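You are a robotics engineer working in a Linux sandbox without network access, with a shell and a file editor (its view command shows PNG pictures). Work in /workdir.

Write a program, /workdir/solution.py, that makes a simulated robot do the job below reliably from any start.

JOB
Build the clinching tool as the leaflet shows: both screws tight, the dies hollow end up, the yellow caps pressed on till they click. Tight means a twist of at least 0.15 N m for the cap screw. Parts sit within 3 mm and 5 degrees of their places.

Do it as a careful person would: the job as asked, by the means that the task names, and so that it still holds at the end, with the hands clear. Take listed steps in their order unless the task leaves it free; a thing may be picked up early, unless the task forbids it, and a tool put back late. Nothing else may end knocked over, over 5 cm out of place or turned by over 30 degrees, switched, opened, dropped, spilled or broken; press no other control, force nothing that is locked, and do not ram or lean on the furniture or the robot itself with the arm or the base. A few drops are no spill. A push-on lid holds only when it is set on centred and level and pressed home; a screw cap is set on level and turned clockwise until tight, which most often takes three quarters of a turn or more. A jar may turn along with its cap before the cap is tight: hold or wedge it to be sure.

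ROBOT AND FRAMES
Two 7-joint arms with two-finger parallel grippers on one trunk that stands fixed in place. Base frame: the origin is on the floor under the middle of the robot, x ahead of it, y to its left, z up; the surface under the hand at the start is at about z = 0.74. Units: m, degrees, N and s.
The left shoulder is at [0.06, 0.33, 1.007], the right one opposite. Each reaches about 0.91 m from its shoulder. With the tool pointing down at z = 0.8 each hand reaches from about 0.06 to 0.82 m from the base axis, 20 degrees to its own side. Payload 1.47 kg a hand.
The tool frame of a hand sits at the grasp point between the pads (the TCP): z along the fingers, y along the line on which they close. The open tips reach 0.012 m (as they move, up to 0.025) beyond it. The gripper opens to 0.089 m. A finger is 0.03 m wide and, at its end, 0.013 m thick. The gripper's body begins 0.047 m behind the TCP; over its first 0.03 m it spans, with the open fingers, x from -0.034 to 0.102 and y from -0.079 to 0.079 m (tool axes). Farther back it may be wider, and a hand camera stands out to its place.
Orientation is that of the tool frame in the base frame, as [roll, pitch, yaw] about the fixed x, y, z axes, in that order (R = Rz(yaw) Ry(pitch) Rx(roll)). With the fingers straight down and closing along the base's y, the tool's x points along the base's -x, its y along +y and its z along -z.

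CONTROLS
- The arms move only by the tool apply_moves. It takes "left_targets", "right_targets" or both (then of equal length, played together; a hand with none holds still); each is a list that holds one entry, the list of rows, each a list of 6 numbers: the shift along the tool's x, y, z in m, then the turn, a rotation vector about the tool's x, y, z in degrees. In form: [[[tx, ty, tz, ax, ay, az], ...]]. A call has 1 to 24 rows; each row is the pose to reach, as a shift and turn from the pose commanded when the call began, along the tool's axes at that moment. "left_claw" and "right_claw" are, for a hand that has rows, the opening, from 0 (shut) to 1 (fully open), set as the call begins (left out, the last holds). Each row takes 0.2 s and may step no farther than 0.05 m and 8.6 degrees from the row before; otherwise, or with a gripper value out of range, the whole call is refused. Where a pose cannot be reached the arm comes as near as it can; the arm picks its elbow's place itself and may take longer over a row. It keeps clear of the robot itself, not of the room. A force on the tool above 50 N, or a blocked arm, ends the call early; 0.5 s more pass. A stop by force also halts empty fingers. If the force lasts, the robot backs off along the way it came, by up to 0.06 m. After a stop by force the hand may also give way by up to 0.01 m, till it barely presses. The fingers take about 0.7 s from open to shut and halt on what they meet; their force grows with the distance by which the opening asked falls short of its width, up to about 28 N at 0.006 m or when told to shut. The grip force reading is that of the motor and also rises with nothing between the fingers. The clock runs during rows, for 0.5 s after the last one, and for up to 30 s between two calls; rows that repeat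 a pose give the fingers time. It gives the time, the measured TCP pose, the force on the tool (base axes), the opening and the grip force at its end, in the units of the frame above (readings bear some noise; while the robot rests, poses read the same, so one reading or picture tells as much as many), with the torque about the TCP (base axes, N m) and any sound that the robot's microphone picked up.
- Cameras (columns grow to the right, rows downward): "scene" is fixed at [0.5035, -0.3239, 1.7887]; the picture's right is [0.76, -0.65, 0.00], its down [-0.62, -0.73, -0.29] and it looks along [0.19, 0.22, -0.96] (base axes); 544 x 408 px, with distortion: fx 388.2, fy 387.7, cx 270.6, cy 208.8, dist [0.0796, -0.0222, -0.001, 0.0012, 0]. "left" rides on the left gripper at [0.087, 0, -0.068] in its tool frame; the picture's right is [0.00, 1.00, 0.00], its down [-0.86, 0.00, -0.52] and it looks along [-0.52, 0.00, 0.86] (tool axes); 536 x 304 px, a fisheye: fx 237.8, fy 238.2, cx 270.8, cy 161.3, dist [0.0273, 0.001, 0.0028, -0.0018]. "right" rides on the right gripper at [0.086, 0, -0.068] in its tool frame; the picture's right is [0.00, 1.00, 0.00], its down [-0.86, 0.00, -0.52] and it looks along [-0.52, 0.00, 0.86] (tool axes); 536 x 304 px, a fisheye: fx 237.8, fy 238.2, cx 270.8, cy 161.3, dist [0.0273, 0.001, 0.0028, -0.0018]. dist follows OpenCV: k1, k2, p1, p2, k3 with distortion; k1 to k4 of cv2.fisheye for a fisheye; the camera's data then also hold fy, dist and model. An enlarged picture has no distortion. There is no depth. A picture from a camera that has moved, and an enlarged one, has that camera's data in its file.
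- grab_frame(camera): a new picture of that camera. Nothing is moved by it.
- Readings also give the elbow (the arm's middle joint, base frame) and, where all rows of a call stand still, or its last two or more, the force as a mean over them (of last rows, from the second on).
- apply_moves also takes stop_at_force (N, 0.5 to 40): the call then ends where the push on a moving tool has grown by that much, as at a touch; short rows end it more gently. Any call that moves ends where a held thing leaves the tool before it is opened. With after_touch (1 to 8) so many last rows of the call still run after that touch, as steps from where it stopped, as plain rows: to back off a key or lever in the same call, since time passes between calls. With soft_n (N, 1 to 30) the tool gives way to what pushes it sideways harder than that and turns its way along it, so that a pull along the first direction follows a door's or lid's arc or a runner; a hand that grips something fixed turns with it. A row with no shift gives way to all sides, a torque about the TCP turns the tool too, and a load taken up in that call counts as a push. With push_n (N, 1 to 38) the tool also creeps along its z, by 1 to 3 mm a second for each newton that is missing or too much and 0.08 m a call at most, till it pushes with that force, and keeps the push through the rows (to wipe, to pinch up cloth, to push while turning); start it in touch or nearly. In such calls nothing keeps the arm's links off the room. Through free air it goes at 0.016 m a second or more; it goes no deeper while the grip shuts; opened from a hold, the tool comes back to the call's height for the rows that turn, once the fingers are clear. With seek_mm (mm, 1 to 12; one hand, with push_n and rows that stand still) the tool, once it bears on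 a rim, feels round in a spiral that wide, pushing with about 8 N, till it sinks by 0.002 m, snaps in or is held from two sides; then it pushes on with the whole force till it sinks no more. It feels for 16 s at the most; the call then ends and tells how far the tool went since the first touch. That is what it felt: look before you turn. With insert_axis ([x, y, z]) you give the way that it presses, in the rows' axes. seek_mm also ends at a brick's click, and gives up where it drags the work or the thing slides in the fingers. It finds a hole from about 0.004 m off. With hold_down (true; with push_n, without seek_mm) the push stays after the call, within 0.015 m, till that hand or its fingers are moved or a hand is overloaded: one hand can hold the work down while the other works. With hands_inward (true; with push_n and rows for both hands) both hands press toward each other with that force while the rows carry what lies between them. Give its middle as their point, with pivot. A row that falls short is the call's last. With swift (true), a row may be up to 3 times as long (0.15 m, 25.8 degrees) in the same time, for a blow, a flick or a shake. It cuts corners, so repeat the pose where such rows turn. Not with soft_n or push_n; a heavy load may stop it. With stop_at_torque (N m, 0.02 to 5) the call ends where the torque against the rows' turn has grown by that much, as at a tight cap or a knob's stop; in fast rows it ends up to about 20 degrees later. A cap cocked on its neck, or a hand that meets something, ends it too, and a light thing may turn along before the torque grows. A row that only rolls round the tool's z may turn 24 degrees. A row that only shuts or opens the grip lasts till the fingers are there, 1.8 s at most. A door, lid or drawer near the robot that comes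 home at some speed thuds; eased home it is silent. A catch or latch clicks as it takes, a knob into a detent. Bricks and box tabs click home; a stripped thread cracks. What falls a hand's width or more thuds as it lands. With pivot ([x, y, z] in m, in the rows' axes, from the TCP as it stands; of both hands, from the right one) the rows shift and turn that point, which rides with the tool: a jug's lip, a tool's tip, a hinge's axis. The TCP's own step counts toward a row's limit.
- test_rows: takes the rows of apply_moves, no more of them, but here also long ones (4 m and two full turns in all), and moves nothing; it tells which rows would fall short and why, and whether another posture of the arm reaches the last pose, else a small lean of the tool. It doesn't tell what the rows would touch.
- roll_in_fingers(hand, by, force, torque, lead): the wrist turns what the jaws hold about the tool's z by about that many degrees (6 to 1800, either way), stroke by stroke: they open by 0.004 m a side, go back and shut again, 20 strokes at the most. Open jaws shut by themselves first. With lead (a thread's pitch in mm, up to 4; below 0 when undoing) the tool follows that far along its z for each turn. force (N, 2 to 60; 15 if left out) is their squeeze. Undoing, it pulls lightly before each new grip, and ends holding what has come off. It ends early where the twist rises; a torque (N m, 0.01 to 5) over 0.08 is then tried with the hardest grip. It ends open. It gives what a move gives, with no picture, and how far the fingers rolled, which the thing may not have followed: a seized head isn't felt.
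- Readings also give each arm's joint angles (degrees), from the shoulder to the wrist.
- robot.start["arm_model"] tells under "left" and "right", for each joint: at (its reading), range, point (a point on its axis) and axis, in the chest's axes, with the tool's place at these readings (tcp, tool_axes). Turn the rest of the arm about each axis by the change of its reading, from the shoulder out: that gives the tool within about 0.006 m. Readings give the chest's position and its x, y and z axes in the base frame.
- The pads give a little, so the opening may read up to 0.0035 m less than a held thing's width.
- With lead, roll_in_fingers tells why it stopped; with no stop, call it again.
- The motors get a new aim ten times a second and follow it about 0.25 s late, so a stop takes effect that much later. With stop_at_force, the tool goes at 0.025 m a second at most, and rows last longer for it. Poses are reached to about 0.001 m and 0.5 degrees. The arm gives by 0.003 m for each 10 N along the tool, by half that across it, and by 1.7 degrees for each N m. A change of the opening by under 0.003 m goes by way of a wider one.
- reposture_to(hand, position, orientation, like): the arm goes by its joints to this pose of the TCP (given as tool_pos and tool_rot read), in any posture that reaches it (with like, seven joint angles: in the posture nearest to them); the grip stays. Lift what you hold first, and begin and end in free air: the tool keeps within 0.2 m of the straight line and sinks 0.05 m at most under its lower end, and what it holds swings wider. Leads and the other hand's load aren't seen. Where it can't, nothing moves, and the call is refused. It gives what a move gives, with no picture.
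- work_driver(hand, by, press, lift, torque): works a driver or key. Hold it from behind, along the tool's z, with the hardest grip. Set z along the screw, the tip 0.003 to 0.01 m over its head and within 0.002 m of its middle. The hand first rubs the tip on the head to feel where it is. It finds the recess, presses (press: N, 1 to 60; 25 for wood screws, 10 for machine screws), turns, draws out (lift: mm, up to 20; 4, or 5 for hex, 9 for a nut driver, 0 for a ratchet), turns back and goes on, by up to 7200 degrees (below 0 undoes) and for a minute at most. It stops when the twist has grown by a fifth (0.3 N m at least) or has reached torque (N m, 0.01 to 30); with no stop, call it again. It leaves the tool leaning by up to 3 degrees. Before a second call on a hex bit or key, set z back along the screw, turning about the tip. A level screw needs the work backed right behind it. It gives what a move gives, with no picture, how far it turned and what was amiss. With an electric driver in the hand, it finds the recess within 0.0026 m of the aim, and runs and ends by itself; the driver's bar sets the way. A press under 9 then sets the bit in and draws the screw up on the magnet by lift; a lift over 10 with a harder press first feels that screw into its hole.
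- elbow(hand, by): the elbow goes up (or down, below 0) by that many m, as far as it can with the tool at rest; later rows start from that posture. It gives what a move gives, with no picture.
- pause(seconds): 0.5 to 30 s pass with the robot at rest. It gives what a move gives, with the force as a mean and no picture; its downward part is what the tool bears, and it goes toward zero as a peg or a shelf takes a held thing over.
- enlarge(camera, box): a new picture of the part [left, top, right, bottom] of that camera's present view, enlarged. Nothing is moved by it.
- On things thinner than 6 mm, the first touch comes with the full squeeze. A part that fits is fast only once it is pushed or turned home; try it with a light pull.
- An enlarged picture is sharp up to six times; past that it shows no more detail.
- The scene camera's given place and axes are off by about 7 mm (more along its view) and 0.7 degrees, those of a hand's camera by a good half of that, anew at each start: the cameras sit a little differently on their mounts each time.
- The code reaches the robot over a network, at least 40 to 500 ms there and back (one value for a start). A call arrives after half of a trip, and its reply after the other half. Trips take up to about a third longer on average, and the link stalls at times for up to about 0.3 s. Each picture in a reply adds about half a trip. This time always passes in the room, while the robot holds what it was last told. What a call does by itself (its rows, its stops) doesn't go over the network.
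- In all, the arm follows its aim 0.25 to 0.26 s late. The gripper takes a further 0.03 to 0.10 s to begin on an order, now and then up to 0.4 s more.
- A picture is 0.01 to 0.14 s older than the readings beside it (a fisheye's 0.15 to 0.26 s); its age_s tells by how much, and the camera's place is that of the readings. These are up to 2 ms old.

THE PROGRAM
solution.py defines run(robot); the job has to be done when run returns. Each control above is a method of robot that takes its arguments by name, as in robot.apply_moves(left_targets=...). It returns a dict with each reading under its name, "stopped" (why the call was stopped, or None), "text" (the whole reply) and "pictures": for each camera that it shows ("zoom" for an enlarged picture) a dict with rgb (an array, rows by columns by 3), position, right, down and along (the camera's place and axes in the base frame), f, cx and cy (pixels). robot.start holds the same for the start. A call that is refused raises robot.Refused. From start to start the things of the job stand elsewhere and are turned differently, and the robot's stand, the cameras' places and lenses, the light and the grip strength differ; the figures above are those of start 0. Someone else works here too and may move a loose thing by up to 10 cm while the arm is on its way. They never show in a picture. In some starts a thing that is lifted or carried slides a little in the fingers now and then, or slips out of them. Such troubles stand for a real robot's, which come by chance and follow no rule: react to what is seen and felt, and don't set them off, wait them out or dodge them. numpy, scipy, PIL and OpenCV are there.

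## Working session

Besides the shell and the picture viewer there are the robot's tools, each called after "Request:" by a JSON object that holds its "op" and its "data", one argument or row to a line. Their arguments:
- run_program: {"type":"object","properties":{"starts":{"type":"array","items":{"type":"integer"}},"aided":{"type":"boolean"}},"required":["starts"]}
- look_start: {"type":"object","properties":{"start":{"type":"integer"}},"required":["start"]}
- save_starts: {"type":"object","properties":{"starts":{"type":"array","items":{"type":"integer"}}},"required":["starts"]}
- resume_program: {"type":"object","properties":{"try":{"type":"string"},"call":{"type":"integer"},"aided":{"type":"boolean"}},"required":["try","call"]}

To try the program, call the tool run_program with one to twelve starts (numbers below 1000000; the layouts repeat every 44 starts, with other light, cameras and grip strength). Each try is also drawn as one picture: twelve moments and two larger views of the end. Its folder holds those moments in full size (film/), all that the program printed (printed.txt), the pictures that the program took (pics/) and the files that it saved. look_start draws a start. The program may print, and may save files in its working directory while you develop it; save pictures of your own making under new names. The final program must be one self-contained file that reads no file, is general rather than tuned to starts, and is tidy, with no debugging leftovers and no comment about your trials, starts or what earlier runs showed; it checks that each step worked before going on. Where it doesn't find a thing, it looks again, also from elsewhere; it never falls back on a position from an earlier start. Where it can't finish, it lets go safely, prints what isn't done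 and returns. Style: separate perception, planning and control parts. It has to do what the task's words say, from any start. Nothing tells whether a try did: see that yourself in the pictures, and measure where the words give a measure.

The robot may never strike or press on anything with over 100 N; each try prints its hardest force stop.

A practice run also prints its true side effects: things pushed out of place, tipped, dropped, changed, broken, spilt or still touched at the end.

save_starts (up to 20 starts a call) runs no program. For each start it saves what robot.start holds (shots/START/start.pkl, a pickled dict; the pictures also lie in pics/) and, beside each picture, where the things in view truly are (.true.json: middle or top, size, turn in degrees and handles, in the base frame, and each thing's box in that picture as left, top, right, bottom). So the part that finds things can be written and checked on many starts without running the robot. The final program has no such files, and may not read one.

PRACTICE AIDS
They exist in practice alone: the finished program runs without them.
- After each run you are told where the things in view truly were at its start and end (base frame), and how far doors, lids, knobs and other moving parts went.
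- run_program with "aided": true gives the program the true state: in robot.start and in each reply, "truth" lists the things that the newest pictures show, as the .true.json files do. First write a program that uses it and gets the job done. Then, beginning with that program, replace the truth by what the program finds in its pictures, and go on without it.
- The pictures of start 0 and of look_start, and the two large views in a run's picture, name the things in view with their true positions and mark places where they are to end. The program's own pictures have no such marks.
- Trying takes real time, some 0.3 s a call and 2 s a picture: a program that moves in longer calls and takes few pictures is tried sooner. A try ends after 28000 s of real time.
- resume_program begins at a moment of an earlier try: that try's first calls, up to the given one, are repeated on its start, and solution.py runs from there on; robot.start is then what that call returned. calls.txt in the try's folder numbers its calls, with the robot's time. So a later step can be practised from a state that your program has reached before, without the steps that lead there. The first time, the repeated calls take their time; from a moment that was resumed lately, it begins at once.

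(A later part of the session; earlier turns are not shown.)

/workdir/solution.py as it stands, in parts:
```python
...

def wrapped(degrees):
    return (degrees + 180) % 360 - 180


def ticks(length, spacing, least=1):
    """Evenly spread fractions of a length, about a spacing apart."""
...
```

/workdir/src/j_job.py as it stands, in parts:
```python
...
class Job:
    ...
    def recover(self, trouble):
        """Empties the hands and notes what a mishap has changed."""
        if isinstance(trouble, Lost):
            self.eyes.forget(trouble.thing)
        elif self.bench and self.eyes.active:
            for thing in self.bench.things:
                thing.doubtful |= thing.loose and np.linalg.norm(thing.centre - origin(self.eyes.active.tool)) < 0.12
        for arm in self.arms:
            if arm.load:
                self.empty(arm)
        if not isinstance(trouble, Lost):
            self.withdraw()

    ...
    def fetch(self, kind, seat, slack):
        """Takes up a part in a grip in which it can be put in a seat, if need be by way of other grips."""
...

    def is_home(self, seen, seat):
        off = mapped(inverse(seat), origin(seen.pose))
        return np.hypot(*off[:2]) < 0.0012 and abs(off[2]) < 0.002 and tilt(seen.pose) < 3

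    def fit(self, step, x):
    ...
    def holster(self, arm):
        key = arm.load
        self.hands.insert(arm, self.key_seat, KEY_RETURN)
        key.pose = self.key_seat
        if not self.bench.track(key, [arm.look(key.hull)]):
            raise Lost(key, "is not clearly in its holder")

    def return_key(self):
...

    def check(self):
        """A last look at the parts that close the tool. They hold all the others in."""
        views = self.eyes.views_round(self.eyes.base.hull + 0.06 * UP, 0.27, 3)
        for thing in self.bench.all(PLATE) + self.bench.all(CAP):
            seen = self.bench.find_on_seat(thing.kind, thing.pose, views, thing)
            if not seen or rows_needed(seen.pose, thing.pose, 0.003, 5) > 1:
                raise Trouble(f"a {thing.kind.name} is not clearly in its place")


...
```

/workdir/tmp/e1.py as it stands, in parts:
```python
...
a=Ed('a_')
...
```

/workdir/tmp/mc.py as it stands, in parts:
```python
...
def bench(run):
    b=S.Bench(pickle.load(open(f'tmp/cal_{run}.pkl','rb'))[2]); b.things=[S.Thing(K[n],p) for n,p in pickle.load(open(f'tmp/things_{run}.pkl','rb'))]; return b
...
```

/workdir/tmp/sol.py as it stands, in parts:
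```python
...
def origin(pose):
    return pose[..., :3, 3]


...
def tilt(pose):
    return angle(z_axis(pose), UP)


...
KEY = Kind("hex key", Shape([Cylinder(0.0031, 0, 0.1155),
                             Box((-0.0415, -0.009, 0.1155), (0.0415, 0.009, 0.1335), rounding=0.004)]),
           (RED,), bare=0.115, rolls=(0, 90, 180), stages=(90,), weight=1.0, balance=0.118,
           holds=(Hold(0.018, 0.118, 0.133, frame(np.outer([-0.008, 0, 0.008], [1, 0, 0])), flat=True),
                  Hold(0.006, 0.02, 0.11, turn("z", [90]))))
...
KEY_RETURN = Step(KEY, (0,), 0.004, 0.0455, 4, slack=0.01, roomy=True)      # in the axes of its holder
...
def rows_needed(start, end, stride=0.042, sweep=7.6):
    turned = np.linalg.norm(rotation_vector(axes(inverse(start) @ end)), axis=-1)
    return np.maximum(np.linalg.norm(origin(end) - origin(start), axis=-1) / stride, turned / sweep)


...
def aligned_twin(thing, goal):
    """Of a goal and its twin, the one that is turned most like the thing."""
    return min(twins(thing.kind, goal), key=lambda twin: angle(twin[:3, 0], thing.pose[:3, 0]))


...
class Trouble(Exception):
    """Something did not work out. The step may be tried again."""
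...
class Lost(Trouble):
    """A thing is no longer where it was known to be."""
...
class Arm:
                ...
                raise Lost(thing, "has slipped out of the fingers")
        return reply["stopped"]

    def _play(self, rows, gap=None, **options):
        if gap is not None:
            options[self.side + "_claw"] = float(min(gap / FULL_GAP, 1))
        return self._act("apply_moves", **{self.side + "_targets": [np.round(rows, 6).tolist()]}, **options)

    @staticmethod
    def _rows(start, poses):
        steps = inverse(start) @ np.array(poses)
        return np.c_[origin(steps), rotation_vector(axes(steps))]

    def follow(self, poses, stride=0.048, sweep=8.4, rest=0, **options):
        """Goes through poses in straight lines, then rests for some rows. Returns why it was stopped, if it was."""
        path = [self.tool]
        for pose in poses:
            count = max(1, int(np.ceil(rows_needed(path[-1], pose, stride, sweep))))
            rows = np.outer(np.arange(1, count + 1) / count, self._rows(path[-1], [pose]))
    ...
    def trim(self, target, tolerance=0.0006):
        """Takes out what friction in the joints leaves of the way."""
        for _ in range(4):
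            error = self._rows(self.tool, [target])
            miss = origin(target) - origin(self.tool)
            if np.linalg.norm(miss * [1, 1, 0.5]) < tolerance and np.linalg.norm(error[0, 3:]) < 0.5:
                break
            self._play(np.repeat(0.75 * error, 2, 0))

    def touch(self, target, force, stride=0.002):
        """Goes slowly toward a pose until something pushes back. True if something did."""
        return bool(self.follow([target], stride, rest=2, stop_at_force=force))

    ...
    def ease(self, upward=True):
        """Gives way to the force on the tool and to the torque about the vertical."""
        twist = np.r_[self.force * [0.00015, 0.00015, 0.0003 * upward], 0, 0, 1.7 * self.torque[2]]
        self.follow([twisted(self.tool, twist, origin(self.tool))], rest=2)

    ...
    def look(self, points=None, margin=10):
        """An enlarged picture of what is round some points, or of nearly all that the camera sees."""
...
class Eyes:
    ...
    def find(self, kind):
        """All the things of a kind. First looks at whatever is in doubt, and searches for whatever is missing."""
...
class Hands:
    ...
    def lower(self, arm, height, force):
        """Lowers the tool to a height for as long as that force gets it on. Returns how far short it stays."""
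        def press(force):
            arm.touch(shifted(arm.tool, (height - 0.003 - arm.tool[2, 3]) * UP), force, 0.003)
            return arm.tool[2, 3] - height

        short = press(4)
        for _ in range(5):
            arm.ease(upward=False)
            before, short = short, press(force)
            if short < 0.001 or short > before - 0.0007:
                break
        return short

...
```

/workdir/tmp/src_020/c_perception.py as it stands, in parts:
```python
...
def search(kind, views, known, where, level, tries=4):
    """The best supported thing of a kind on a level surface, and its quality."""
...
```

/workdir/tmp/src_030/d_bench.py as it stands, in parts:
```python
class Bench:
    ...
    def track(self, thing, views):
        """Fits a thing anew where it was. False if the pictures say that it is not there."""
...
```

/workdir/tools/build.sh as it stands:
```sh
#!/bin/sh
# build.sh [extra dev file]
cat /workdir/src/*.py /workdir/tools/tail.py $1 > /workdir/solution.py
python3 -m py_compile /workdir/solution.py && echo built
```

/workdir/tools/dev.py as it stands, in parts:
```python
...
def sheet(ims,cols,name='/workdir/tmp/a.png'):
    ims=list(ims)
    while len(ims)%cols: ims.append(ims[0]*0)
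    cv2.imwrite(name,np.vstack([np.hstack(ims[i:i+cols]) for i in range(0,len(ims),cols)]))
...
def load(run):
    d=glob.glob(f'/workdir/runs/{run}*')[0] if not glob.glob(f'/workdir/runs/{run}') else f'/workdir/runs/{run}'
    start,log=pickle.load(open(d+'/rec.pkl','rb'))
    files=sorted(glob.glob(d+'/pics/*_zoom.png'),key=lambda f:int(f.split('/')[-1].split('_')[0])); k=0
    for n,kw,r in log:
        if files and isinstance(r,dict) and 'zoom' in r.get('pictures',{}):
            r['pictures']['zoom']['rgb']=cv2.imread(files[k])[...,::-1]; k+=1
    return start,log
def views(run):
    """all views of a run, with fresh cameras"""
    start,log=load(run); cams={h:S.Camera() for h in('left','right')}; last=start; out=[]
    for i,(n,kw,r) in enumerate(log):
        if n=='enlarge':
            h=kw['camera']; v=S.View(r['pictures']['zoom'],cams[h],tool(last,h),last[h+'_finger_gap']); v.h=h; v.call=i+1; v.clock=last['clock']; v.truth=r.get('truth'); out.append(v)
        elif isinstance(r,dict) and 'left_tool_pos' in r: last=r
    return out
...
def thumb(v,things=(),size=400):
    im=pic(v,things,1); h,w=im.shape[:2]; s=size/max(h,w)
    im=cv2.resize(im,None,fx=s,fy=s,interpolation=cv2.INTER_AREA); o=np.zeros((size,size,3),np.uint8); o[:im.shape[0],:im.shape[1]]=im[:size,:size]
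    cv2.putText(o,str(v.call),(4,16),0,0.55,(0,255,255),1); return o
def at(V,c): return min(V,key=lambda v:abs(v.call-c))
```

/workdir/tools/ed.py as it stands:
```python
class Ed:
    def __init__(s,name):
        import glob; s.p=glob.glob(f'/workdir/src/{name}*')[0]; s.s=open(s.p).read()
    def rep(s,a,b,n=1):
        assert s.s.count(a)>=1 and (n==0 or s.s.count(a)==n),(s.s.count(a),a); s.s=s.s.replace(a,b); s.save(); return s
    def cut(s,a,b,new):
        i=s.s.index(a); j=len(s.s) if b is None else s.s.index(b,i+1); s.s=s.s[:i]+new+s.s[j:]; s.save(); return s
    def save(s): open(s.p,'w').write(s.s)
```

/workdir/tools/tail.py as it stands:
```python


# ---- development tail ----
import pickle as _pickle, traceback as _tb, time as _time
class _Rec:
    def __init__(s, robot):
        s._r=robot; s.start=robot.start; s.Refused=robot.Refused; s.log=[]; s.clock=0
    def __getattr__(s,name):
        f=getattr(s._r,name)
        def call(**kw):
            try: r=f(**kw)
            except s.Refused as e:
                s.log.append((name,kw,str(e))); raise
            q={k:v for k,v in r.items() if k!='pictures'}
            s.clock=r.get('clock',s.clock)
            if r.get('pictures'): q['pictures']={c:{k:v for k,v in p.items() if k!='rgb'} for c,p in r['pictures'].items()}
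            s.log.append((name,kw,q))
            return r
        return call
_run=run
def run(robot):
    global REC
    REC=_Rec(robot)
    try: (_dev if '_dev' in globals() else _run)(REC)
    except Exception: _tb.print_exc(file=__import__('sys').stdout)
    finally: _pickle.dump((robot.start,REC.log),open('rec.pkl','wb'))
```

```bash
cd /workdir; sed -n '/ 600  1098/,/punch plate/p' runs/031_start90/trace.txt | cut -c1-150; grep -h "find_on_seat spring q" runs/02[89]*/trace.txt runs/03*/trace.txt | sed 's/.*d(\(.*\))mm.*/\1/' | awk '{print $3}' | sort -n | tr '\n' ' '; python3 - <<'E'
exec(open('/workdir/tools/dev.py').read())
V=views('031_start90')
sheet([thumb(at(V,c),(),320) for c in (607,618,622,627,632,648)],3)
E
```

```text
 600  1098 track spring True q0.76 d(0.1 -0.0 0.9)mm (-0.3 0.2 -0.0)deg 
 607  1112 fit_in_hand q0.73 d(-1.5 -0.2 0.1)mm (0.4 -3.0 0.1)deg 
 609  1114 fit_in_hand q0.67 d(-0.5 0.0 -0.2)mm (0.0 -1.0 0.0)deg 
 614  1126 lower short -0.3 calls 4 F[-2.51 -1.01  3.85]  
 618  1132 find_on_seat spring q0.72 d(0.0 0.3 -3.9)mm (0.1 -0.0 0.0)deg 
 632  1152 find_on_seat spring q0.78 d(0.6 0.2 -2.6)mm (0.2 0.1 0.0)deg 
 632  1152 TROUBLE the spring is not home 
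 636  1162 recover done 
 636  1162 plan_move spring R c0.7 seat w31 b20 lean0/0 spin-28/-28 
 641  1171 track spring True q0.62 d(-1.1 -0.0 -2.4)mm (-0.2 -0.1 -0.0)deg 
 648  1187 fit_in_hand q0.60 d(-1.9 0.1 -3.6)mm (-0.3 -4.1 -0.1)deg 
 650  1189 fit_in_hand q0.67 d(-0.2 -0.0 -0.1)mm (0.1 -0.4 0.0)deg 
 658  1201 lower short 77.7 calls 3 F[0.3 0.2 0.1]  
 661  1205 fit_in_hand q0.64 d(-0.1 -0.0 0.0)mm (0.1 -0.2 0.0)deg 
 665  1217 lower short -1.5 calls 3 F[-3.87  0.04  0.34]  
 669  1223 find_on_seat spring q0.70 d(0.1 -0.1 -4.3)mm (0.1 0.0 -0.0)deg 
 683  1243 find_on_seat spring q0.86 d(0.7 -0.0 -1.3)mm (-0.1 0.1 0.0)deg 
 683  1243 plan_move spring L c0.8 seat w31 b20 lean0/0 spin15/-11 
 692  1264 track spring True q0.79 d(0.4 -0.6 -0.0)mm (-0.0 0.0 0.0)deg 
 701  1281 fit_in_hand q0.70 d(-2.4 -0.0 0.6)mm (-0.2 -4.8 -0.1)deg 
 703  1283 fit_in_hand q0.76 d(-0.3 -0.1 -0.3)mm (-0.1 -0.6 -0.0)deg 
 712  1300 lower short -0.2 calls 4 F[-1.57  0.55  4.46]  
 716  1306 find_on_seat spring q0.82 d(0.4 0.6 0.8)mm (0.2 0.2 0.0)deg 
 716  1306 plan_move punch plate R c0.9 seat w22 b20 lean9/10 spin31/-5 
-4.7 -4.3 -4.3 -3.9 -3.9 -3.6 -3.5 -3.3 -3.1 -3.0 -3.0 -2.9 -2.9 -2.9 -2.9 -2.7 -2.7 -2.6 -2.6 -2.6 -2.5 -2.5 -2.3 -2.1 -2.1 -1.9 -1.9 -1.9 -1.8 -1.8 -1.8 -1.8 -1.7 -1.6 -1.5 -1.5 -1.4 -1.4 -1.3 -1.3 -1.3 -1.2 -1.2 -1.2 -1.2 -1.2 -1.1 -1.1 -1.1 -1.1 -1.1 -1.0 -1.0 -1.0 -1.0 -1.0 -1.0 -1.0 -0.9 -0.9 -0.9 -0.8 -0.8 -0.7 -0.7 -0.7 -0.5 -0.5 -0.5 -0.5 -0.3 -0.3 -0.2 -0.2 -0.1 0.2 0.4 0.4 0.4 0.4 0.5 0.5 0.5 0.6 0.8 0.9 0.9 1.0 1.1 1.1 
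```

View /workdir/tmp/a.png

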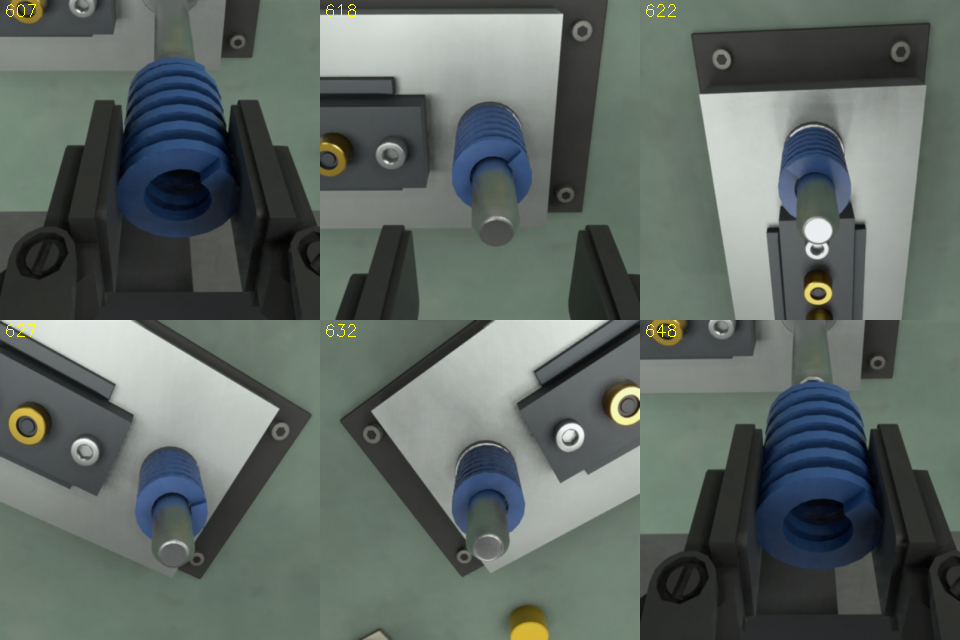

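```bash
cd /workdir; python3 - <<'E'
exec(open('/workdir/tools/ed.py').read())
e=Ed('j_')
e.rep('''        return np.hypot(*off[:2]) < 0.0012 and abs(off[2]) < 0.002 and tilt(seen.pose) < 3
''','''        return np.hypot(*off[:2]) < 0.0012 and off[2] < 0.002 and tilt(seen.pose) < 3
''')
e.rep('''    def is_home(self, seen, seat):
''','''    @staticmethod
    def is_home(seen, seat):
''')
e.rep('''        if not self.bench.track(key, [arm.look(key.hull)]):
            raise Lost(key, "is not clearly in its holder")
''','''        key.doubtful = not self.bench.track(key, [arm.look(key.hull)])
''')
e.cut('''        for arm in self.arms:
            if arm.load:
                self.holster(arm)
''','''
    def check(self):''','''        for _ in range(4):
            for arm in self.arms:
                if arm.load:
                    self.holster(arm)
            key = self.eyes.find(KEY)[0]
            if rows_needed(key.pose, aligned_twin(key, self.key_seat), 0.008, 20) < 1:
                return
            _, self.key_seat = self.fetch(KEY, self.key_seat, KEY_RETURN.slack)
        raise Trouble("the key does not stay in its holder")
''')
e=Ed('h_')
e.rep('''        short = press(4)
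        for _ in range(5):
            arm.ease(upward=False)
            before, short = short, press(force)
''','''        start, short = origin(arm.tool), press(4)
        for _ in range(5):
            arm.ease(upward=False)
            before, short = short, press(force)
            if short > 0.003 and np.linalg.norm((origin(arm.tool) - start)[:2]) > 0.0045:
                raise Trouble(f"the {arm.load.kind.name} keels over on the rim of its seat")
''')
E
sed -n '/def holster/,/def check/p' src/j_job.py; sed -n '/def find_on_seat/,/def question/p' src/d_bench.py
```

```text
    def holster(self, arm):
        key = arm.load
        self.hands.insert(arm, self.key_seat, KEY_RETURN)
        key.pose = self.key_seat
        key.doubtful = not self.bench.track(key, [arm.look(key.hull)])

    def return_key(self):
        """Makes sure that the key stands in its holder."""
        for _ in range(4):
            for arm in self.arms:
                if arm.load:
                    self.holster(arm)
            key = self.eyes.find(KEY)[0]
            if rows_needed(key.pose, aligned_twin(key, self.key_seat), 0.008, 20) < 1:
                return
            _, self.key_seat = self.fetch(KEY, self.key_seat, KEY_RETURN.slack)
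        raise Trouble("the key does not stay in its holder")

    def check(self):
    def find_on_seat(self, kind, seat, views, *ignored):
        """The thing of a kind that is on a seat or stuck over it, if the pictures show one."""
        others, spread = self.others(*ignored), [0.003 if kind is BLOCK else 0.0003, 0.0003, 0.004, 0.3, 0.3, 1]
        rises = 0, -0.003, 0.003, 0.006, 0.01, 0.015
        seeds = [(shifted(seat, rise * UP), spread, 0.04 * bool(rise)) for rise in rises]
        score, seen = refit(Thing(kind, seat), views, others, seeds, seat)
        return faced(seen, views, others) if score > LIKELY else None

    def question(self, views):
```

```bash
cd /workdir; python3 - <<'E'
exec(open('/workdir/tools/ed.py').read())
e=Ed('j_')
e.rep("and off[2] < 0.002 and","and -0.006 < off[2] < 0.002 and")
E
tools/build.sh tools/trace.py
```

```text
built
```

Request:
{"op": "run_program", "data": {
  "starts": [134,132,135,139,141,145,149,155]
}}

```text
start 134: the program ran to its end; ended at 1376 s after 720 calls; force stops 0; side effects: none; picture: runs/032_start134/film.png
truly, at the start (base frame, m): die block middle [0.742, 0.144, 0.749], turned 66.0 degrees; clinch die middle [0.478, 0.127, 0.755], turned -79.0 degrees; guide pillar middle [0.47, 0.332, 0.792], turned -138.0 degrees; die spring middle [0.445, -0.066, 0.762], turned -10.0 degrees; clinch die middle [0.885, 0.371, 0.755], turned -98.0 degrees; guide pillar middle [0.556, 0.236, 0.792], turned 135.0 degrees; die spring middle [0.477, -0.19, 0.762], turned -19.0 degrees; punch plate middle [0.75, -0.257, 0.782], turned 95.0 degrees; cap screw middle [0.769, 0.253, 0.756], turned -7.0 degrees; stop cap middle [0.758, 0.032, 0.75], turned -34.0 degrees; cap screw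 middle [0.783, 0.323, 0.756], turned -88.0 degrees; stop cap middle [0.736, -0.072, 0.75], turned -151.0 degrees; t-handle hex key middle [0.59, -0.332, 0.811], turned -90.0 degrees
truly, at the end (base frame, m): die block middle [0.62, 0.05, 0.774], turned 90.0 degrees; clinch die middle [0.62, 0.036, 0.78], turned -128.0 degrees; guide pillar middle [0.62, 0.134, 0.797], turned -172.0 degrees; die spring middle [0.62, -0.033, 0.792], turned -58.0 degrees; clinch die middle [0.62, 0.064, 0.78], turned -172.0 degrees; guide pillar middle [0.62, -0.034, 0.797], turned 107.0 degrees; die spring middle [0.62, 0.133, 0.792], turned 12.0 degrees; punch plate middle [0.621, 0.05, 0.83], turned 90.0 degrees; cap screw middle [0.62, 0.01, 0.775], turned -45.0 degrees; stop cap middle [0.62, 0.134, 0.844], turned -46.0 degrees; cap screw middle [0.62, 0.09, 0.775], turned -118.0 degrees; stop cap middle [0.62, -0.034, 0.844], turned -133.0 degrees; t-handle hex key middle [0.59, -0.329, 0.811], turned -90.0 degrees
Trying to fit die block 1 of 1: the die block has slipped out of the fingers.
Trying to fit spring 2 of 2: the spring has slipped out of the fingers.
The clinching tool is built, with both screws at 0.35 N m or more.

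start 132: the program ran to its end; ended at 1273 s after 708 calls; force stops 0; side effects: none; picture: runs/032_start132/film.png
truly, at the start (base frame, m): die block middle [0.709, 0.284, 0.749], turned -107.0 degrees; clinch die middle [0.575, 0.173, 0.755], turned -177.0 degrees; guide pillar middle [0.598, 0.07, 0.792], turned 39.0 degrees; die spring middle [0.598, -0.273, 0.762], turned 130.0 degrees; clinch die middle [0.603, -0.035, 0.755], turned -14.0 degrees; guide pillar middle [0.6, 0.272, 0.792], turned 131.0 degrees; die spring middle [0.592, -0.166, 0.762], turned -144.0 degrees; punch plate middle [0.847, -0.218, 0.77], turned 67.0 degrees; cap screw middle [0.889, 0.194, 0.756], turned -172.0 degrees; stop cap middle [0.637, -0.329, 0.75], turned -5.0 degrees; cap screw middle [0.765, 0.029, 0.756], turned -69.0 degrees; stop cap middle [0.588, -0.502, 0.75], turned 59.0 degrees; t-handle hex key middle [0.69, -0.532, 0.811], turned -90.0 degrees
truly, at the end (base frame, m): die block middle [0.72, -0.15, 0.774], turned -90.0 degrees; clinch die middle [0.721, -0.137, 0.78], turned -151.0 degrees; guide pillar middle [0.72, -0.234, 0.797], turned 10.0 degrees; die spring middle [0.72, -0.234, 0.792], turned 126.0 degrees; clinch die middle [0.72, -0.164, 0.78], turned 22.0 degrees; guide pillar middle [0.72, -0.066, 0.797], turned 103.0 degrees; die spring middle [0.72, -0.065, 0.792], turned -165.0 degrees; punch plate middle [0.72, -0.15, 0.83], turned 90.0 degrees; cap screw middle [0.72, -0.11, 0.775], turned 160.0 degrees; stop cap middle [0.72, -0.234, 0.844], turned 3.0 degrees; cap screw middle [0.72, -0.19, 0.775], turned -111.0 degrees; stop cap middle [0.72, -0.066, 0.844], turned 154.0 degrees; t-handle hex key middle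 [0.69, -0.53, 0.811], turned -90.0 degrees
Trying to fit die block 1 of 1: the die block is not where it was.
The clinching tool is built, with both screws at 0.37 N m or more.

start 135: the program ran to its end; ended at 1014 s after 588 calls; force stops 0; side effects: none; picture: runs/032_start135/film.png
truly, at the start (base frame, m): die block middle [0.715, 0.24, 0.749], turned -83.0 degrees; clinch die middle [0.477, 0.375, 0.755], turned -169.0 degrees; guide pillar middle [0.647, 0.542, 0.792], turned 141.0 degrees; die spring middle [0.433, -0.194, 0.762], turned 114.0 degrees; clinch die middle [0.498, 0.246, 0.755], turned -124.0 degrees; guide pillar middle [0.373, 0.29, 0.792], turned -133.0 degrees; die spring middle [0.712, -0.136, 0.762], turned 91.0 degrees; punch plate middle [0.59, -0.134, 0.782], turned 90.0 degrees; cap screw middle [0.337, 0.085, 0.756], turned 8.0 degrees; stop cap middle [0.747, 0.095, 0.75], turned 11.0 degrees; cap screw middle [0.642, -0.015, 0.756], turned 107.0 degrees; stop cap middle [0.41, -0.131, 0.75], turned -20.0 degrees; t-handle hex key middle [0.49, -0.332, 0.811], turned -90.0 degrees
truly, at the end (base frame, m): die block middle [0.52, 0.049, 0.774], turned -90.0 degrees; clinch die middle [0.52, 0.063, 0.78], turned 104.0 degrees; guide pillar middle [0.52, 0.134, 0.797], turned 85.0 degrees; die spring middle [0.52, -0.034, 0.792], turned 144.0 degrees; clinch die middle [0.52, 0.035, 0.78], turned 163.0 degrees; guide pillar middle [0.52, -0.034, 0.797], turned -159.0 degrees; die spring middle [0.52, 0.134, 0.792], turned 128.0 degrees; punch plate middle [0.52, 0.05, 0.83], turned 90.0 degrees; cap screw middle [0.52, 0.09, 0.775], turned 49.0 degrees; stop cap middle [0.52, 0.134, 0.844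], turned 22.0 degrees; cap screw middle [0.52, 0.01, 0.775], turned 94.0 degrees; stop cap middle [0.52, -0.034, 0.844], turned 14.0 degrees; t-handle hex key middle [0.49, -0.331, 0.811], turned -90.0 degrees
Trying to fit cap screw 2 of 2: the cap screw has slipped out of the fingers.
The clinching tool is built, with both screws at 0.36 N m or more.

start 139: the program ran to its end; ended at 1042 s after 661 calls; force stops 0; side effects: none; picture: runs/032_start139/film.png
truly, at the start (base frame, m): die block middle [0.442, 0.455, 0.749], turned -39.0 degrees; clinch die middle [0.351, 0.531, 0.755], turned -65.0 degrees; guide pillar middle [0.343, 0.392, 0.792], turned -145.0 degrees; die spring middle [0.452, -0.076, 0.762], turned -34.0 degrees; clinch die middle [0.603, 0.23, 0.755], turned 113.0 degrees; guide pillar middle [0.492, 0.347, 0.792], turned 147.0 degrees; die spring middle [0.368, -0.06, 0.762], turned 86.0 degrees; punch plate middle [0.624, -0.265, 0.766], turned -114.0 degrees; cap screw middle [0.618, 0.356, 0.756], turned -135.0 degrees; stop cap middle [0.487, -0.235, 0.75], turned -126.0 degrees; cap screw middle [0.565, 0.174, 0.756], turned 65.0 degrees; stop cap middle [0.337, -0.11, 0.75], turned -164.0 degrees; t-handle hex key middle [0.44, -0.282, 0.811], turned -90.0 degrees
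truly, at the end (base frame, m): die block middle [0.47, 0.1, 0.774], turned -90.0 degrees; clinch die middle [0.47, 0.114, 0.78], turned 179.0 degrees; guide pillar middle [0.47, 0.184, 0.797], turned 161.0 degrees; die spring middle [0.47, 0.015, 0.792], turned -29.0 degrees; clinch die middle [0.47, 0.086, 0.78], turned 30.0 degrees; guide pillar middle [0.47, 0.016, 0.797], turned 119.0 degrees; die spring middle [0.471, 0.185, 0.792], turned 145.0 degrees; punch plate middle [0.47, 0.1, 0.83], turned -90.0 degrees; cap screw middle [0.47, 0.14, 0.775], turned 131.0 degrees; stop cap middle [0.47, 0.184, 0.844], turned 146.0 degrees; cap screw middle [0.47, 0.06, 0.775], turned 38.0 degrees; stop cap middle [0.47, 0.016, 0.844], turned -137.0 degrees; t-handle hex key middle [0.439, -0.282, 0.811], turned -90.0 degrees
The clinching tool is built, with both screws at 0.35 N m or more.

start 141: the program ran to its end; ended at 1047 s after 591 calls; force stops 0; side effects: none; picture: runs/032_start141/film.png
truly, at the start (base frame, m): die block middle [0.403, 0.193, 0.749], turned -6.0 degrees; clinch die middle [0.356, 0.313, 0.755], turned 6.0 degrees; guide pillar middle [0.417, 0.279, 0.792], turned 18.0 degrees; die spring middle [0.659, -0.184, 0.762], turned -115.0 degrees; clinch die middle [0.443, 0.341, 0.755], turned -57.0 degrees; guide pillar middle [0.388, 0.371, 0.792], turned -64.0 degrees; die spring middle [0.37, -0.151, 0.762], turned -51.0 degrees; punch plate middle [0.584, -0.396, 0.766], turned 171.0 degrees; cap screw middle [0.53, 0.24, 0.745], turned 84.0 degrees; stop cap middle [0.383, -0.26, 0.75], turned -139.0 degrees; cap screw middle [0.736, 0.313, 0.756], turned 106.0 degrees; stop cap middle [0.504, -0.212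, 0.75], turned 146.0 degrees; t-handle hex key middle [0.44, -0.382, 0.811], turned -90.0 degrees
truly, at the end (base frame, m): die block middle [0.47, 0.0, 0.774], turned -90.0 degrees; clinch die middle [0.47, -0.014, 0.78], turned -75.0 degrees; guide pillar middle [0.47, -0.084, 0.797], turned -39.0 degrees; die spring middle [0.47, 0.085, 0.792], turned -77.0 degrees; clinch die middle [0.47, 0.014, 0.78], turned -174.0 degrees; guide pillar middle [0.47, 0.084, 0.797], turned -90.0 degrees; die spring middle [0.47, -0.084, 0.792], turned -46.0 degrees; punch plate middle [0.47, 0.0, 0.83], turned -90.0 degrees; cap screw middle [0.47, 0.04, 0.775], turned 170.0 degrees; stop cap middle [0.47, 0.084, 0.844], turned -77.0 degrees; stop cap middle [0.47, -0.084, 0.844], turned 164.0 degrees; t-handle hex key middle [0.44, -0.381, 0.811], turned -90.0 degrees
The clinching tool is built, with both screws at 0.33 N m or more.

start 145: the program ran to its end; ended at 1593 s after 805 calls; force stops 0; side effects: none; picture: runs/032_start145/film.png
truly, at the start (base frame, m): die block middle [0.656, 0.365, 0.749], turned 179.0 degrees; clinch die middle [0.323, 0.293, 0.755], turned 49.0 degrees; guide pillar middle [0.382, 0.335, 0.792], turned -113.0 degrees; die spring middle [0.299, -0.272, 0.762], turned 83.0 degrees; clinch die middle [0.517, 0.118, 0.755], turned -86.0 degrees; guide pillar middle [0.384, 0.455, 0.792], turned 2.0 degrees; die spring middle [0.309, 0.058, 0.762], turned -4.0 degrees; punch plate middle [0.593, -0.169, 0.766], turned 110.0 degrees; cap screw middle [0.502, 0.103, 0.745], turned -94.0 degrees; stop cap middle [0.289, -0.042, 0.75], turned 72.0 degrees; cap screw middle [0.344, 0.096, 0.745], turned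 -57.0 degrees; stop cap middle [0.501, 0.034, 0.75], turned 135.0 degrees; t-handle hex key middle [0.39, -0.332, 0.811], turned -90.0 degrees
truly, at the end (base frame, m): die block middle [0.42, 0.05, 0.774], turned 90.0 degrees; clinch die middle [0.42, 0.065, 0.78], turned 101.0 degrees; guide pillar middle [0.42, -0.034, 0.797], turned -165.0 degrees; die spring middle [0.42, 0.134, 0.792], turned -125.0 degrees; clinch die middle [0.42, 0.037, 0.78], turned -38.0 degrees; guide pillar middle [0.42, 0.134, 0.797], turned -61.0 degrees; die spring middle [0.421, -0.035, 0.792], turned -29.0 degrees; punch plate middle [0.42, 0.05, 0.83], turned 90.0 degrees; cap screw middle [0.42, 0.09, 0.775], turned -166.0 degrees; stop cap middle [0.42, 0.134, 0.844], turned 89.0 degrees; cap screw middle [0.42, 0.01, 0.775], turned 176.0 degrees; stop cap middle [0.42, -0.034, 0.844], turned 86.0 degrees; t-handle hex key middle [0.389, -0.331, 0.811], turned -89.0 degrees
Trying to fit spring 1 of 2: the spring is not where it was.
The clinching tool is built, with both screws at 0.38 N m or more.

start 149: the program ran to its end; ended at 1095 s after 564 calls; force stops 0; side effects: none; picture: runs/032_start149/film.png
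truly, at the start (base frame, m): die block middle [0.296, 0.239, 0.749], turned 83.0 degrees; clinch die middle [0.266, 0.071, 0.755], turned 21.0 degrees; guide pillar middle [0.372, 0.263, 0.792], turned 127.0 degrees; die spring middle [0.599, -0.229, 0.762], turned 28.0 degrees; clinch die middle [0.366, 0.212, 0.755], turned 42.0 degrees; guide pillar middle [0.608, 0.285, 0.792], turned 147.0 degrees; die spring middle [0.631, -0.376, 0.762], turned -167.0 degrees; punch plate middle [0.373, -0.189, 0.76], turned -178.0 degrees; cap screw middle [0.555, 0.134, 0.756], turned -132.0 degrees; stop cap middle [0.52, -0.16, 0.75], turned 23.0 degrees; cap screw middle [0.658, 0.439, 0.756], turned -63.0 degrees; stop cap middle [0.517, 0.063, 0.75], turned -15.0 degrees; t-handle hex key middle [0.39, -0.382, 0.811], turned -90.0 degrees
truly, at the end (base frame, m): die block middle [0.42, 0.0, 0.774], turned 90.0 degrees; clinch die middle [0.421, -0.014, 0.78], turned -15.0 degrees; guide pillar middle [0.42, -0.084, 0.797], turned 74.0 degrees; die spring middle [0.42, -0.084, 0.792], turned 68.0 degrees; clinch die middle [0.42, 0.014, 0.78], turned 34.0 degrees; guide pillar middle [0.42, 0.084, 0.797], turned 144.0 degrees; die spring middle [0.42, 0.084, 0.792], turned -99.0 degrees; punch plate middle [0.421, 0.0, 0.83], turned -90.0 degrees; cap screw middle [0.42, -0.04, 0.775], turned 124.0 degrees; stop cap middle [0.42, -0.084, 0.844], turned 34.0 degrees; cap screw middle [0.42, 0.04, 0.775], turned -140.0 degrees; stop cap middle [0.42, 0.084, 0.844], turned -40.0 degrees; t-handle hex key middle [0.389, -0.381, 0.811], turned -90.0 degrees
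The clinching tool is built, with both screws at 0.41 N m or more.

start 155: the program ran to its end; ended at 1062 s after 620 calls; force stops 0; side effects: none; picture: runs/032_start155/film.png
truly, at the start (base frame, m): die block middle [0.273, 0.149, 0.749], turned -115.0 degrees; clinch die middle [0.238, 0.271, 0.755], turned -66.0 degrees; guide pillar middle [0.565, 0.415, 0.792], turned 25.0 degrees; die spring middle [0.537, 0.013, 0.762], turned -62.0 degrees; clinch die middle [0.381, 0.194, 0.755], turned -63.0 degrees; guide pillar middle [0.445, 0.547, 0.792], turned -2.0 degrees; die spring middle [0.424, -0.297, 0.762], turned -17.0 degrees; punch plate middle [0.297, -0.059, 0.766], turned 66.0 degrees; cap screw middle [0.528, 0.069, 0.756], turned 157.0 degrees; stop cap middle [0.57, 0.081, 0.75], turned -82.0 degrees; cap screw middle [0.605, -0.015, 0.756], turned 7.0 degrees; stop cap middle [0.266, -0.289, 0.75], turned 180.0 degrees; t-handle hex key middle [0.39, -0.382, 0.811], turned -90.0 degrees; leaflet middle [0.781, -0.004, 0.873], turned -79.0 degrees
truly, at the end (base frame, m): die block middle [0.42, 0.0, 0.774], turned -90.0 degrees; clinch die middle [0.42, 0.015, 0.78], turned -58.0 degrees; guide pillar middle [0.42, -0.084, 0.797], turned -55.0 degrees; die spring middle [0.419, -0.084, 0.792], turned -65.0 degrees; clinch die middle [0.42, -0.014, 0.78], turned -128.0 degrees; guide pillar middle [0.42, 0.084, 0.797], turned -58.0 degrees; die spring middle [0.419, 0.084, 0.792], turned 21.0 degrees; punch plate middle [0.42, 0.0, 0.83], turned 90.0 degrees; cap screw middle [0.42, -0.04, 0.775], turned 67.0 degrees; stop cap middle [0.42, -0.084, 0.844], turned -83.0 degrees; cap screw middle [0.42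, 0.04, 0.775], turned -20.0 degrees; stop cap middle [0.42, 0.084, 0.844], turned -141.0 degrees; t-handle hex key middle [0.39, -0.381, 0.811], turned -90.0 degrees
Trying to fit die 2 of 2: the die could not be gripped.
The clinching tool is built, with both screws at 0.38 N m or more.
```

```bash
cd /workdir; python3 tools/verify.py 032; for s in 132 145 155; do echo == $s; grep -B3 -A4 TROUBLE runs/032_start$s/trace.txt | cut -c1-150; done; grep -h "lower short [0-9][0-9]" runs/032*/trace.txt; grep "plan_move" runs/032_start145/trace.txt | cut -c1-130
```

```text
032_start132 peaks ['0.40', '0.38'] snaps 2 heard ['snap'] maxF 7
032_start134 peaks ['0.36', '0.36'] snaps 2 heard ['snap'] maxF 12
032_start135 peaks ['0.38', '0.36'] snaps 2 heard ['snap'] maxF 9
032_start139 peaks ['0.35', '0.35'] snaps 2 heard ['snap'] maxF 10
032_start141 peaks ['0.35', '0.33'] snaps 2 heard ['snap'] maxF 8
032_start145 peaks ['0.39', '0.38'] snaps 2 heard ['snap'] maxF 7
032_start149 peaks ['0.41', '0.42'] snaps 2 heard ['snap'] maxF 8
032_start155 peaks ['0.40', '0.38'] snaps 2 heard ['snap'] maxF 8
== 132
 173   301 track die block True q0.91 d(-0.1 -0.5 0.0)mm (0.0 -0.0 0.1)deg 
 173   301 plan_move die block R c4.9 seat w40 b12 lean20/20 spin9/82 
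 183   320 track die block False q0.00 d(0.0 0.0 0.0)mm (0.0 0.0 0.0)deg 
 183   320 TROUBLE the die block is not where it was 
 183   320 recover done 
 202   353 find_on_seat die block none 
 202   353 discover die block [0.6953 0.0732 0.749 ] T0 q0.86 [3.0s]
 202   353 plan_move die block R c4.5 seat w40 b12 lean20/20 spin8/82 
== 145
 652  1302 find_on_seat pillar q0.82 d(0.0 0.0 0.4)mm (-0.2 -0.1 0.0)deg 
 652  1302 plan_move spring L c1.0 seat w31 b20 lean9/10 spin-4/-16 
 657  1310 track spring False q0.43 d(0.0 0.0 0.0)mm (0.0 0.0 0.0)deg 
 657  1310 TROUBLE the spring is not where it was 
 657  1310 recover done 
 673  1340 find_on_seat spring none 
 673  1340 discover spring [0.2665 0.1369 0.762 ] T0 q0.87 
 673  1340 plan_move spring L c0.6 seat w31 b20 lean0/0 spin7/-15 
== 155
 360   625 find_on_seat die q0.74 d(-0.2 0.0 0.7)mm (-0.1 -0.1 -0.0)deg 
 360   625 plan_move die R c2.2 seat w16 b6 lean0/0 spin11/46 
 369   644 track die True q0.84 d(0.7 -0.3 -0.0)mm (-0.0 0.0 0.0)deg 
 376   655 TROUBLE the die could not be gripped 
 376   655 recover done 
 391   673 can_follow NO 
 394   677 find_on_seat die none 
 394   677 discover die [0.2728 0.1913 0.755 ] T0 q0.90 
 500   962 lower short 19.6 calls 3 F[-0.1  0.5  0.3]  
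 247   449 plan_move die block L c1.2 seat w40 b12 lean0/0 spin-4/-52 
 274   495 plan_move cap screw L c15.9 stage[ 0.4  -0.19] T83 w13 b7 lean0/3 spin46/12 
 295   532 plan_move cap screw INF 
 295   532 plan_move cap screw L c12.8 stage[0.59 0.02] T0 w13 b4 lean33/50 spin21/-56 
 295   532 plan_move die R c3.6 stage[0.59 0.02] T0 w16 b23 lean0/0 spin-2/-3 [12.8s]
 318   591 plan_move cap screw L c12.8 stage[0.67 0.3 ] T0 w13 b4 lean33/50 spin21/60 
 344   640 plan_move cap screw L c11.4 seat w13 b3 lean53/30 spin30/-42 
 368   683 plan_move cap screw L c1.7 seat w13 b7 lean0/0 spin3/4 
 562  1138 plan_move die R c2.2 seat w16 b6 lean0/0 spin-3/44 
 582  1174 plan_move die R c3.0 seat w16 b6 lean10/10 spin-31/45 
 606  1213 plan_move pillar L c0.4 seat w16 b32 lean0/0 spin-10/-15 
 631  1263 plan_move pillar L c0.4 seat w16 b32 lean0/0 spin9/-1 
 652  1302 plan_move spring L c1.0 seat w31 b20 lean9/10 spin-4/-16 
 673  1340 plan_move spring L c0.6 seat w31 b20 lean0/0 spin7/-15 
 696  1388 plan_move spring L c1.0 seat w31 b20 lean0/0 spin-83/28 
 722  1437 plan_move punch plate R c2.1 seat w22 b23 lean6/30 spin3/-62 
 745  1484 plan_move yellow cap L c1.4 seat w26 b11 lean10/10 spin22/-14 
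 769  1530 plan_move yellow cap L c0.9 seat w26 b13 lean0/0 spin11/-1 
```

View /workdir/tmp/a.png

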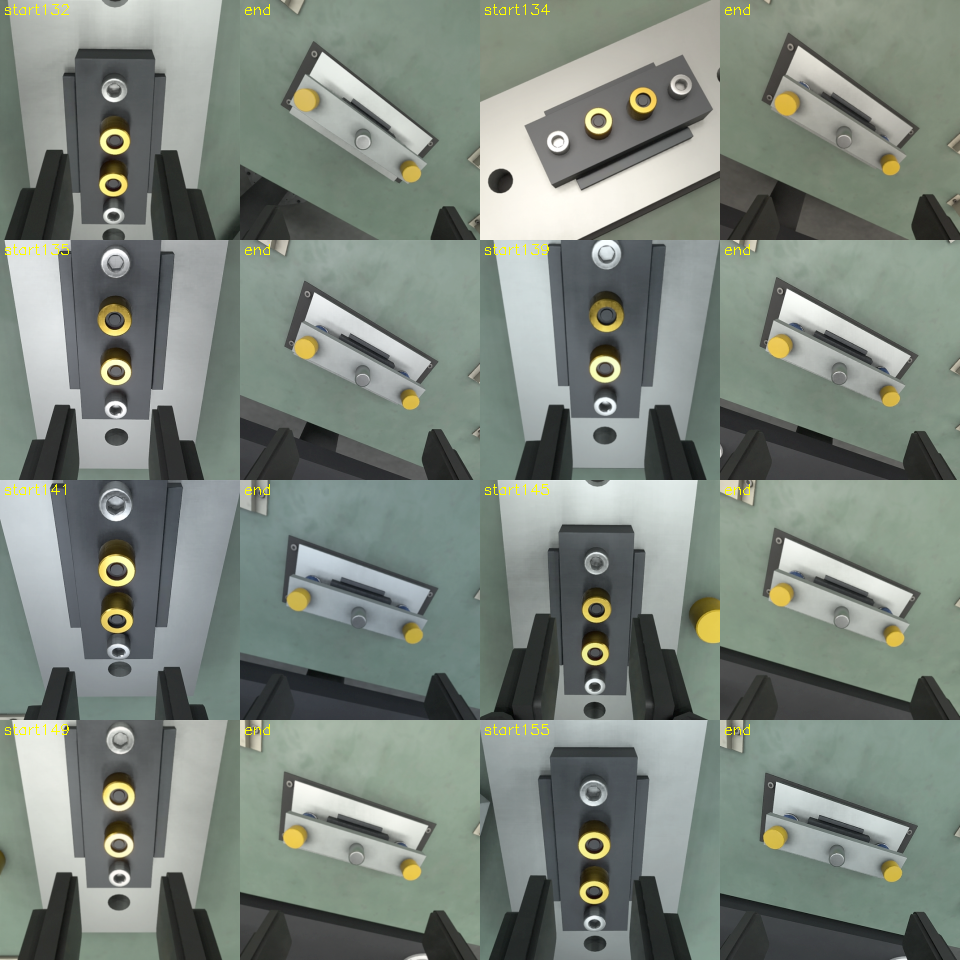

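```bash
cd /workdir; cp -r src tmp/src_032; sed -n 272,328p src/c_perception.py; cat src/*.py > tmp/final.py; python3 -m pyflakes tmp/final.py 2>&1 | head; python3 - <<'E'
import ast,re,collections
s=open('/workdir/tmp/final.py').read(); t=ast.parse(s)
words=collections.Counter(re.findall(r'[A-Za-z_]\w*',s))
names=set()
for n in ast.walk(t):
    if isinstance(n,(ast.FunctionDef,ast.ClassDef)): names.add(n.name)
    elif isinstance(n,ast.Name) and isinstance(n.ctx,ast.Store): names.add(n.id)
    elif isinstance(n,ast.Attribute) and isinstance(n.ctx,ast.Store): names.add(n.attr)
    elif isinstance(n,ast.alias): names.add(n.asname or n.name)
    elif isinstance(n,ast.arg): names.add(n.arg)
print('once only:',[n for n in names if words[n]<2])
for f in ast.walk(t):
    if isinstance(f,ast.FunctionDef):
        loads={n.id for n in ast.walk(f) if isinstance(n,ast.Name) and isinstance(n.ctx,ast.Load)}
        st={n.id for n in ast.walk(f) if isinstance(n,ast.Name) and isinstance(n.ctx,ast.Store)}|{a.arg for a in f.args.args}
        un=st-loads-{'_','self'}
        if un: print(f.name,un)
print(max(map(len,s.splitlines())),len(s.splitlines()))
print([l for l in s.splitlines() if re.search(r'open\(|pickle|truth|aided|trial|debug|TODO|start \d',l)])
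E
```

```text
def quality(thing, views, others):
    return support(thing, views, others)[0]


def possibility(thing, others):
    """1 for a pose in the open, down to 0 for one that is sunk in the bench or in other things."""
    skin = mapped(thing.pose, thing.kind.shape.skin[:, 0])
    sunk = skin[:, 2] < TABLE_HEIGHT - 0.002
    for other in others:
        if np.linalg.norm(other.centre - thing.centre) < other.kind.shape.radius + thing.kind.shape.radius:
            sunk |= other.kind.shape.encloses(mapped(inverse(other.pose), skin), 0.0015)
    return np.clip(1.1 - 4 * sunk.mean(), 0, 1)


def evidence(thing, views, others):
    """Like the quality, but of two fits that are borne out the one that explains more edges has more."""
    score, shown = support(thing, views, others)
    return score * shown ** 0.25 * possibility(thing, others)


def refit(thing, views, others, seeds, about=None):
    """The best of the fits from several seeds, and its quality. A seed is a pose, the spread round it
    and a handicap that says how unlikely it is. The likeliest comes first."""
    results = []
    for pose, spread, handicap in seeds:
        seen = Thing(thing.kind, pose)
        refine(seen, views, others, spread, (10, 6, 3, 2), about)
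        results.append((quality(seen, views, others) + 0.04 - handicap, seen))
        if results[0][0] > SURE + 0.1:
            break
    return ranked(results)[0]


def isolation(thing, views, others, outline):
    """1 for a thing with nothing but the bench and known things round it, less if it is part of something else."""
    strange = []
    for view in views:
        width = int(0.012 * view.focal / np.linalg.norm(thing.centre - origin(view.pose)))
        halo = view.silhouette([thing], width + 2) & ~view.silhouette([thing, view.fingers, *others], 2 + width // 4)
        over_bench = inside(outline, view.on_plane(np.argwhere(halo)[:, ::-1], TABLE_HEIGHT)) > 0
        strange.extend(view.labels[halo][over_bench] != TABLE)
    return 1 - max(np.sum(strange) / (len(strange) + 50) - 0.12, 0) / 0.6


def table_outline(views):
    """The corners of the bench top, in the plan."""
    x, y = np.meshgrid(np.arange(0.1, 1.4, 0.01), np.arange(-1, 1, 0.01))
    grid = np.dstack([x, y, np.full(x.shape, TABLE_HEIGHT)])
    green = np.zeros(x.shape, np.uint8)
    for view in views:
        pixels = view.project(grid)
        solid = cv2.morphologyEx(np.uint8(view.labels == TABLE), cv2.MORPH_OPEN, np.ones((7, 7), np.uint8))
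        green |= view.at(solid, pixels) & view.contains(pixels)
    _, patches, sizes, _ = cv2.connectedComponentsWithStats(green)
    largest = 1 + np.argmax(sizes[1:, cv2.CC_STAT_AREA])
    corners = cv2.boxPoints(cv2.minAreaRect(grid[patches == largest, :2].astype(np.float32)))
    return cv2.convexHull(corners)[:, 0].astype(float)
python3.13: No module named pyflakes
once only: ['wrapped', '__getitem__']
120 2448
[]
```

```bash
cd /workdir; python3 - <<'E'
exec(open('/workdir/tools/ed.py').read())
e=Ed('a_')
e.rep('''def wrapped(degrees):
    return (degrees + 180) % 360 - 180


''','')
E
cat src/*.py > solution.py; python3 -m py_compile solution.py && md5sum solution.py; tail -12 solution.py
```

```text
8dffc5231ee7a9a21cbc935d183b461a  solution.py
                raise Trouble(f"a {thing.kind.name} is not clearly in its place")


def run(robot):
    job = Job(robot)
    try:
        job.do()
        print(f"The clinching tool is built, with both screws at {min(job.tight.values()):.2f} N m or more.")
    except (*MISHAPS, Missing) as trouble:
        print(f"Stopped: {trouble}. Not done: {', '.join(name for name, _ in job.tasks)}.")
    finally:
        job.withdraw()
```

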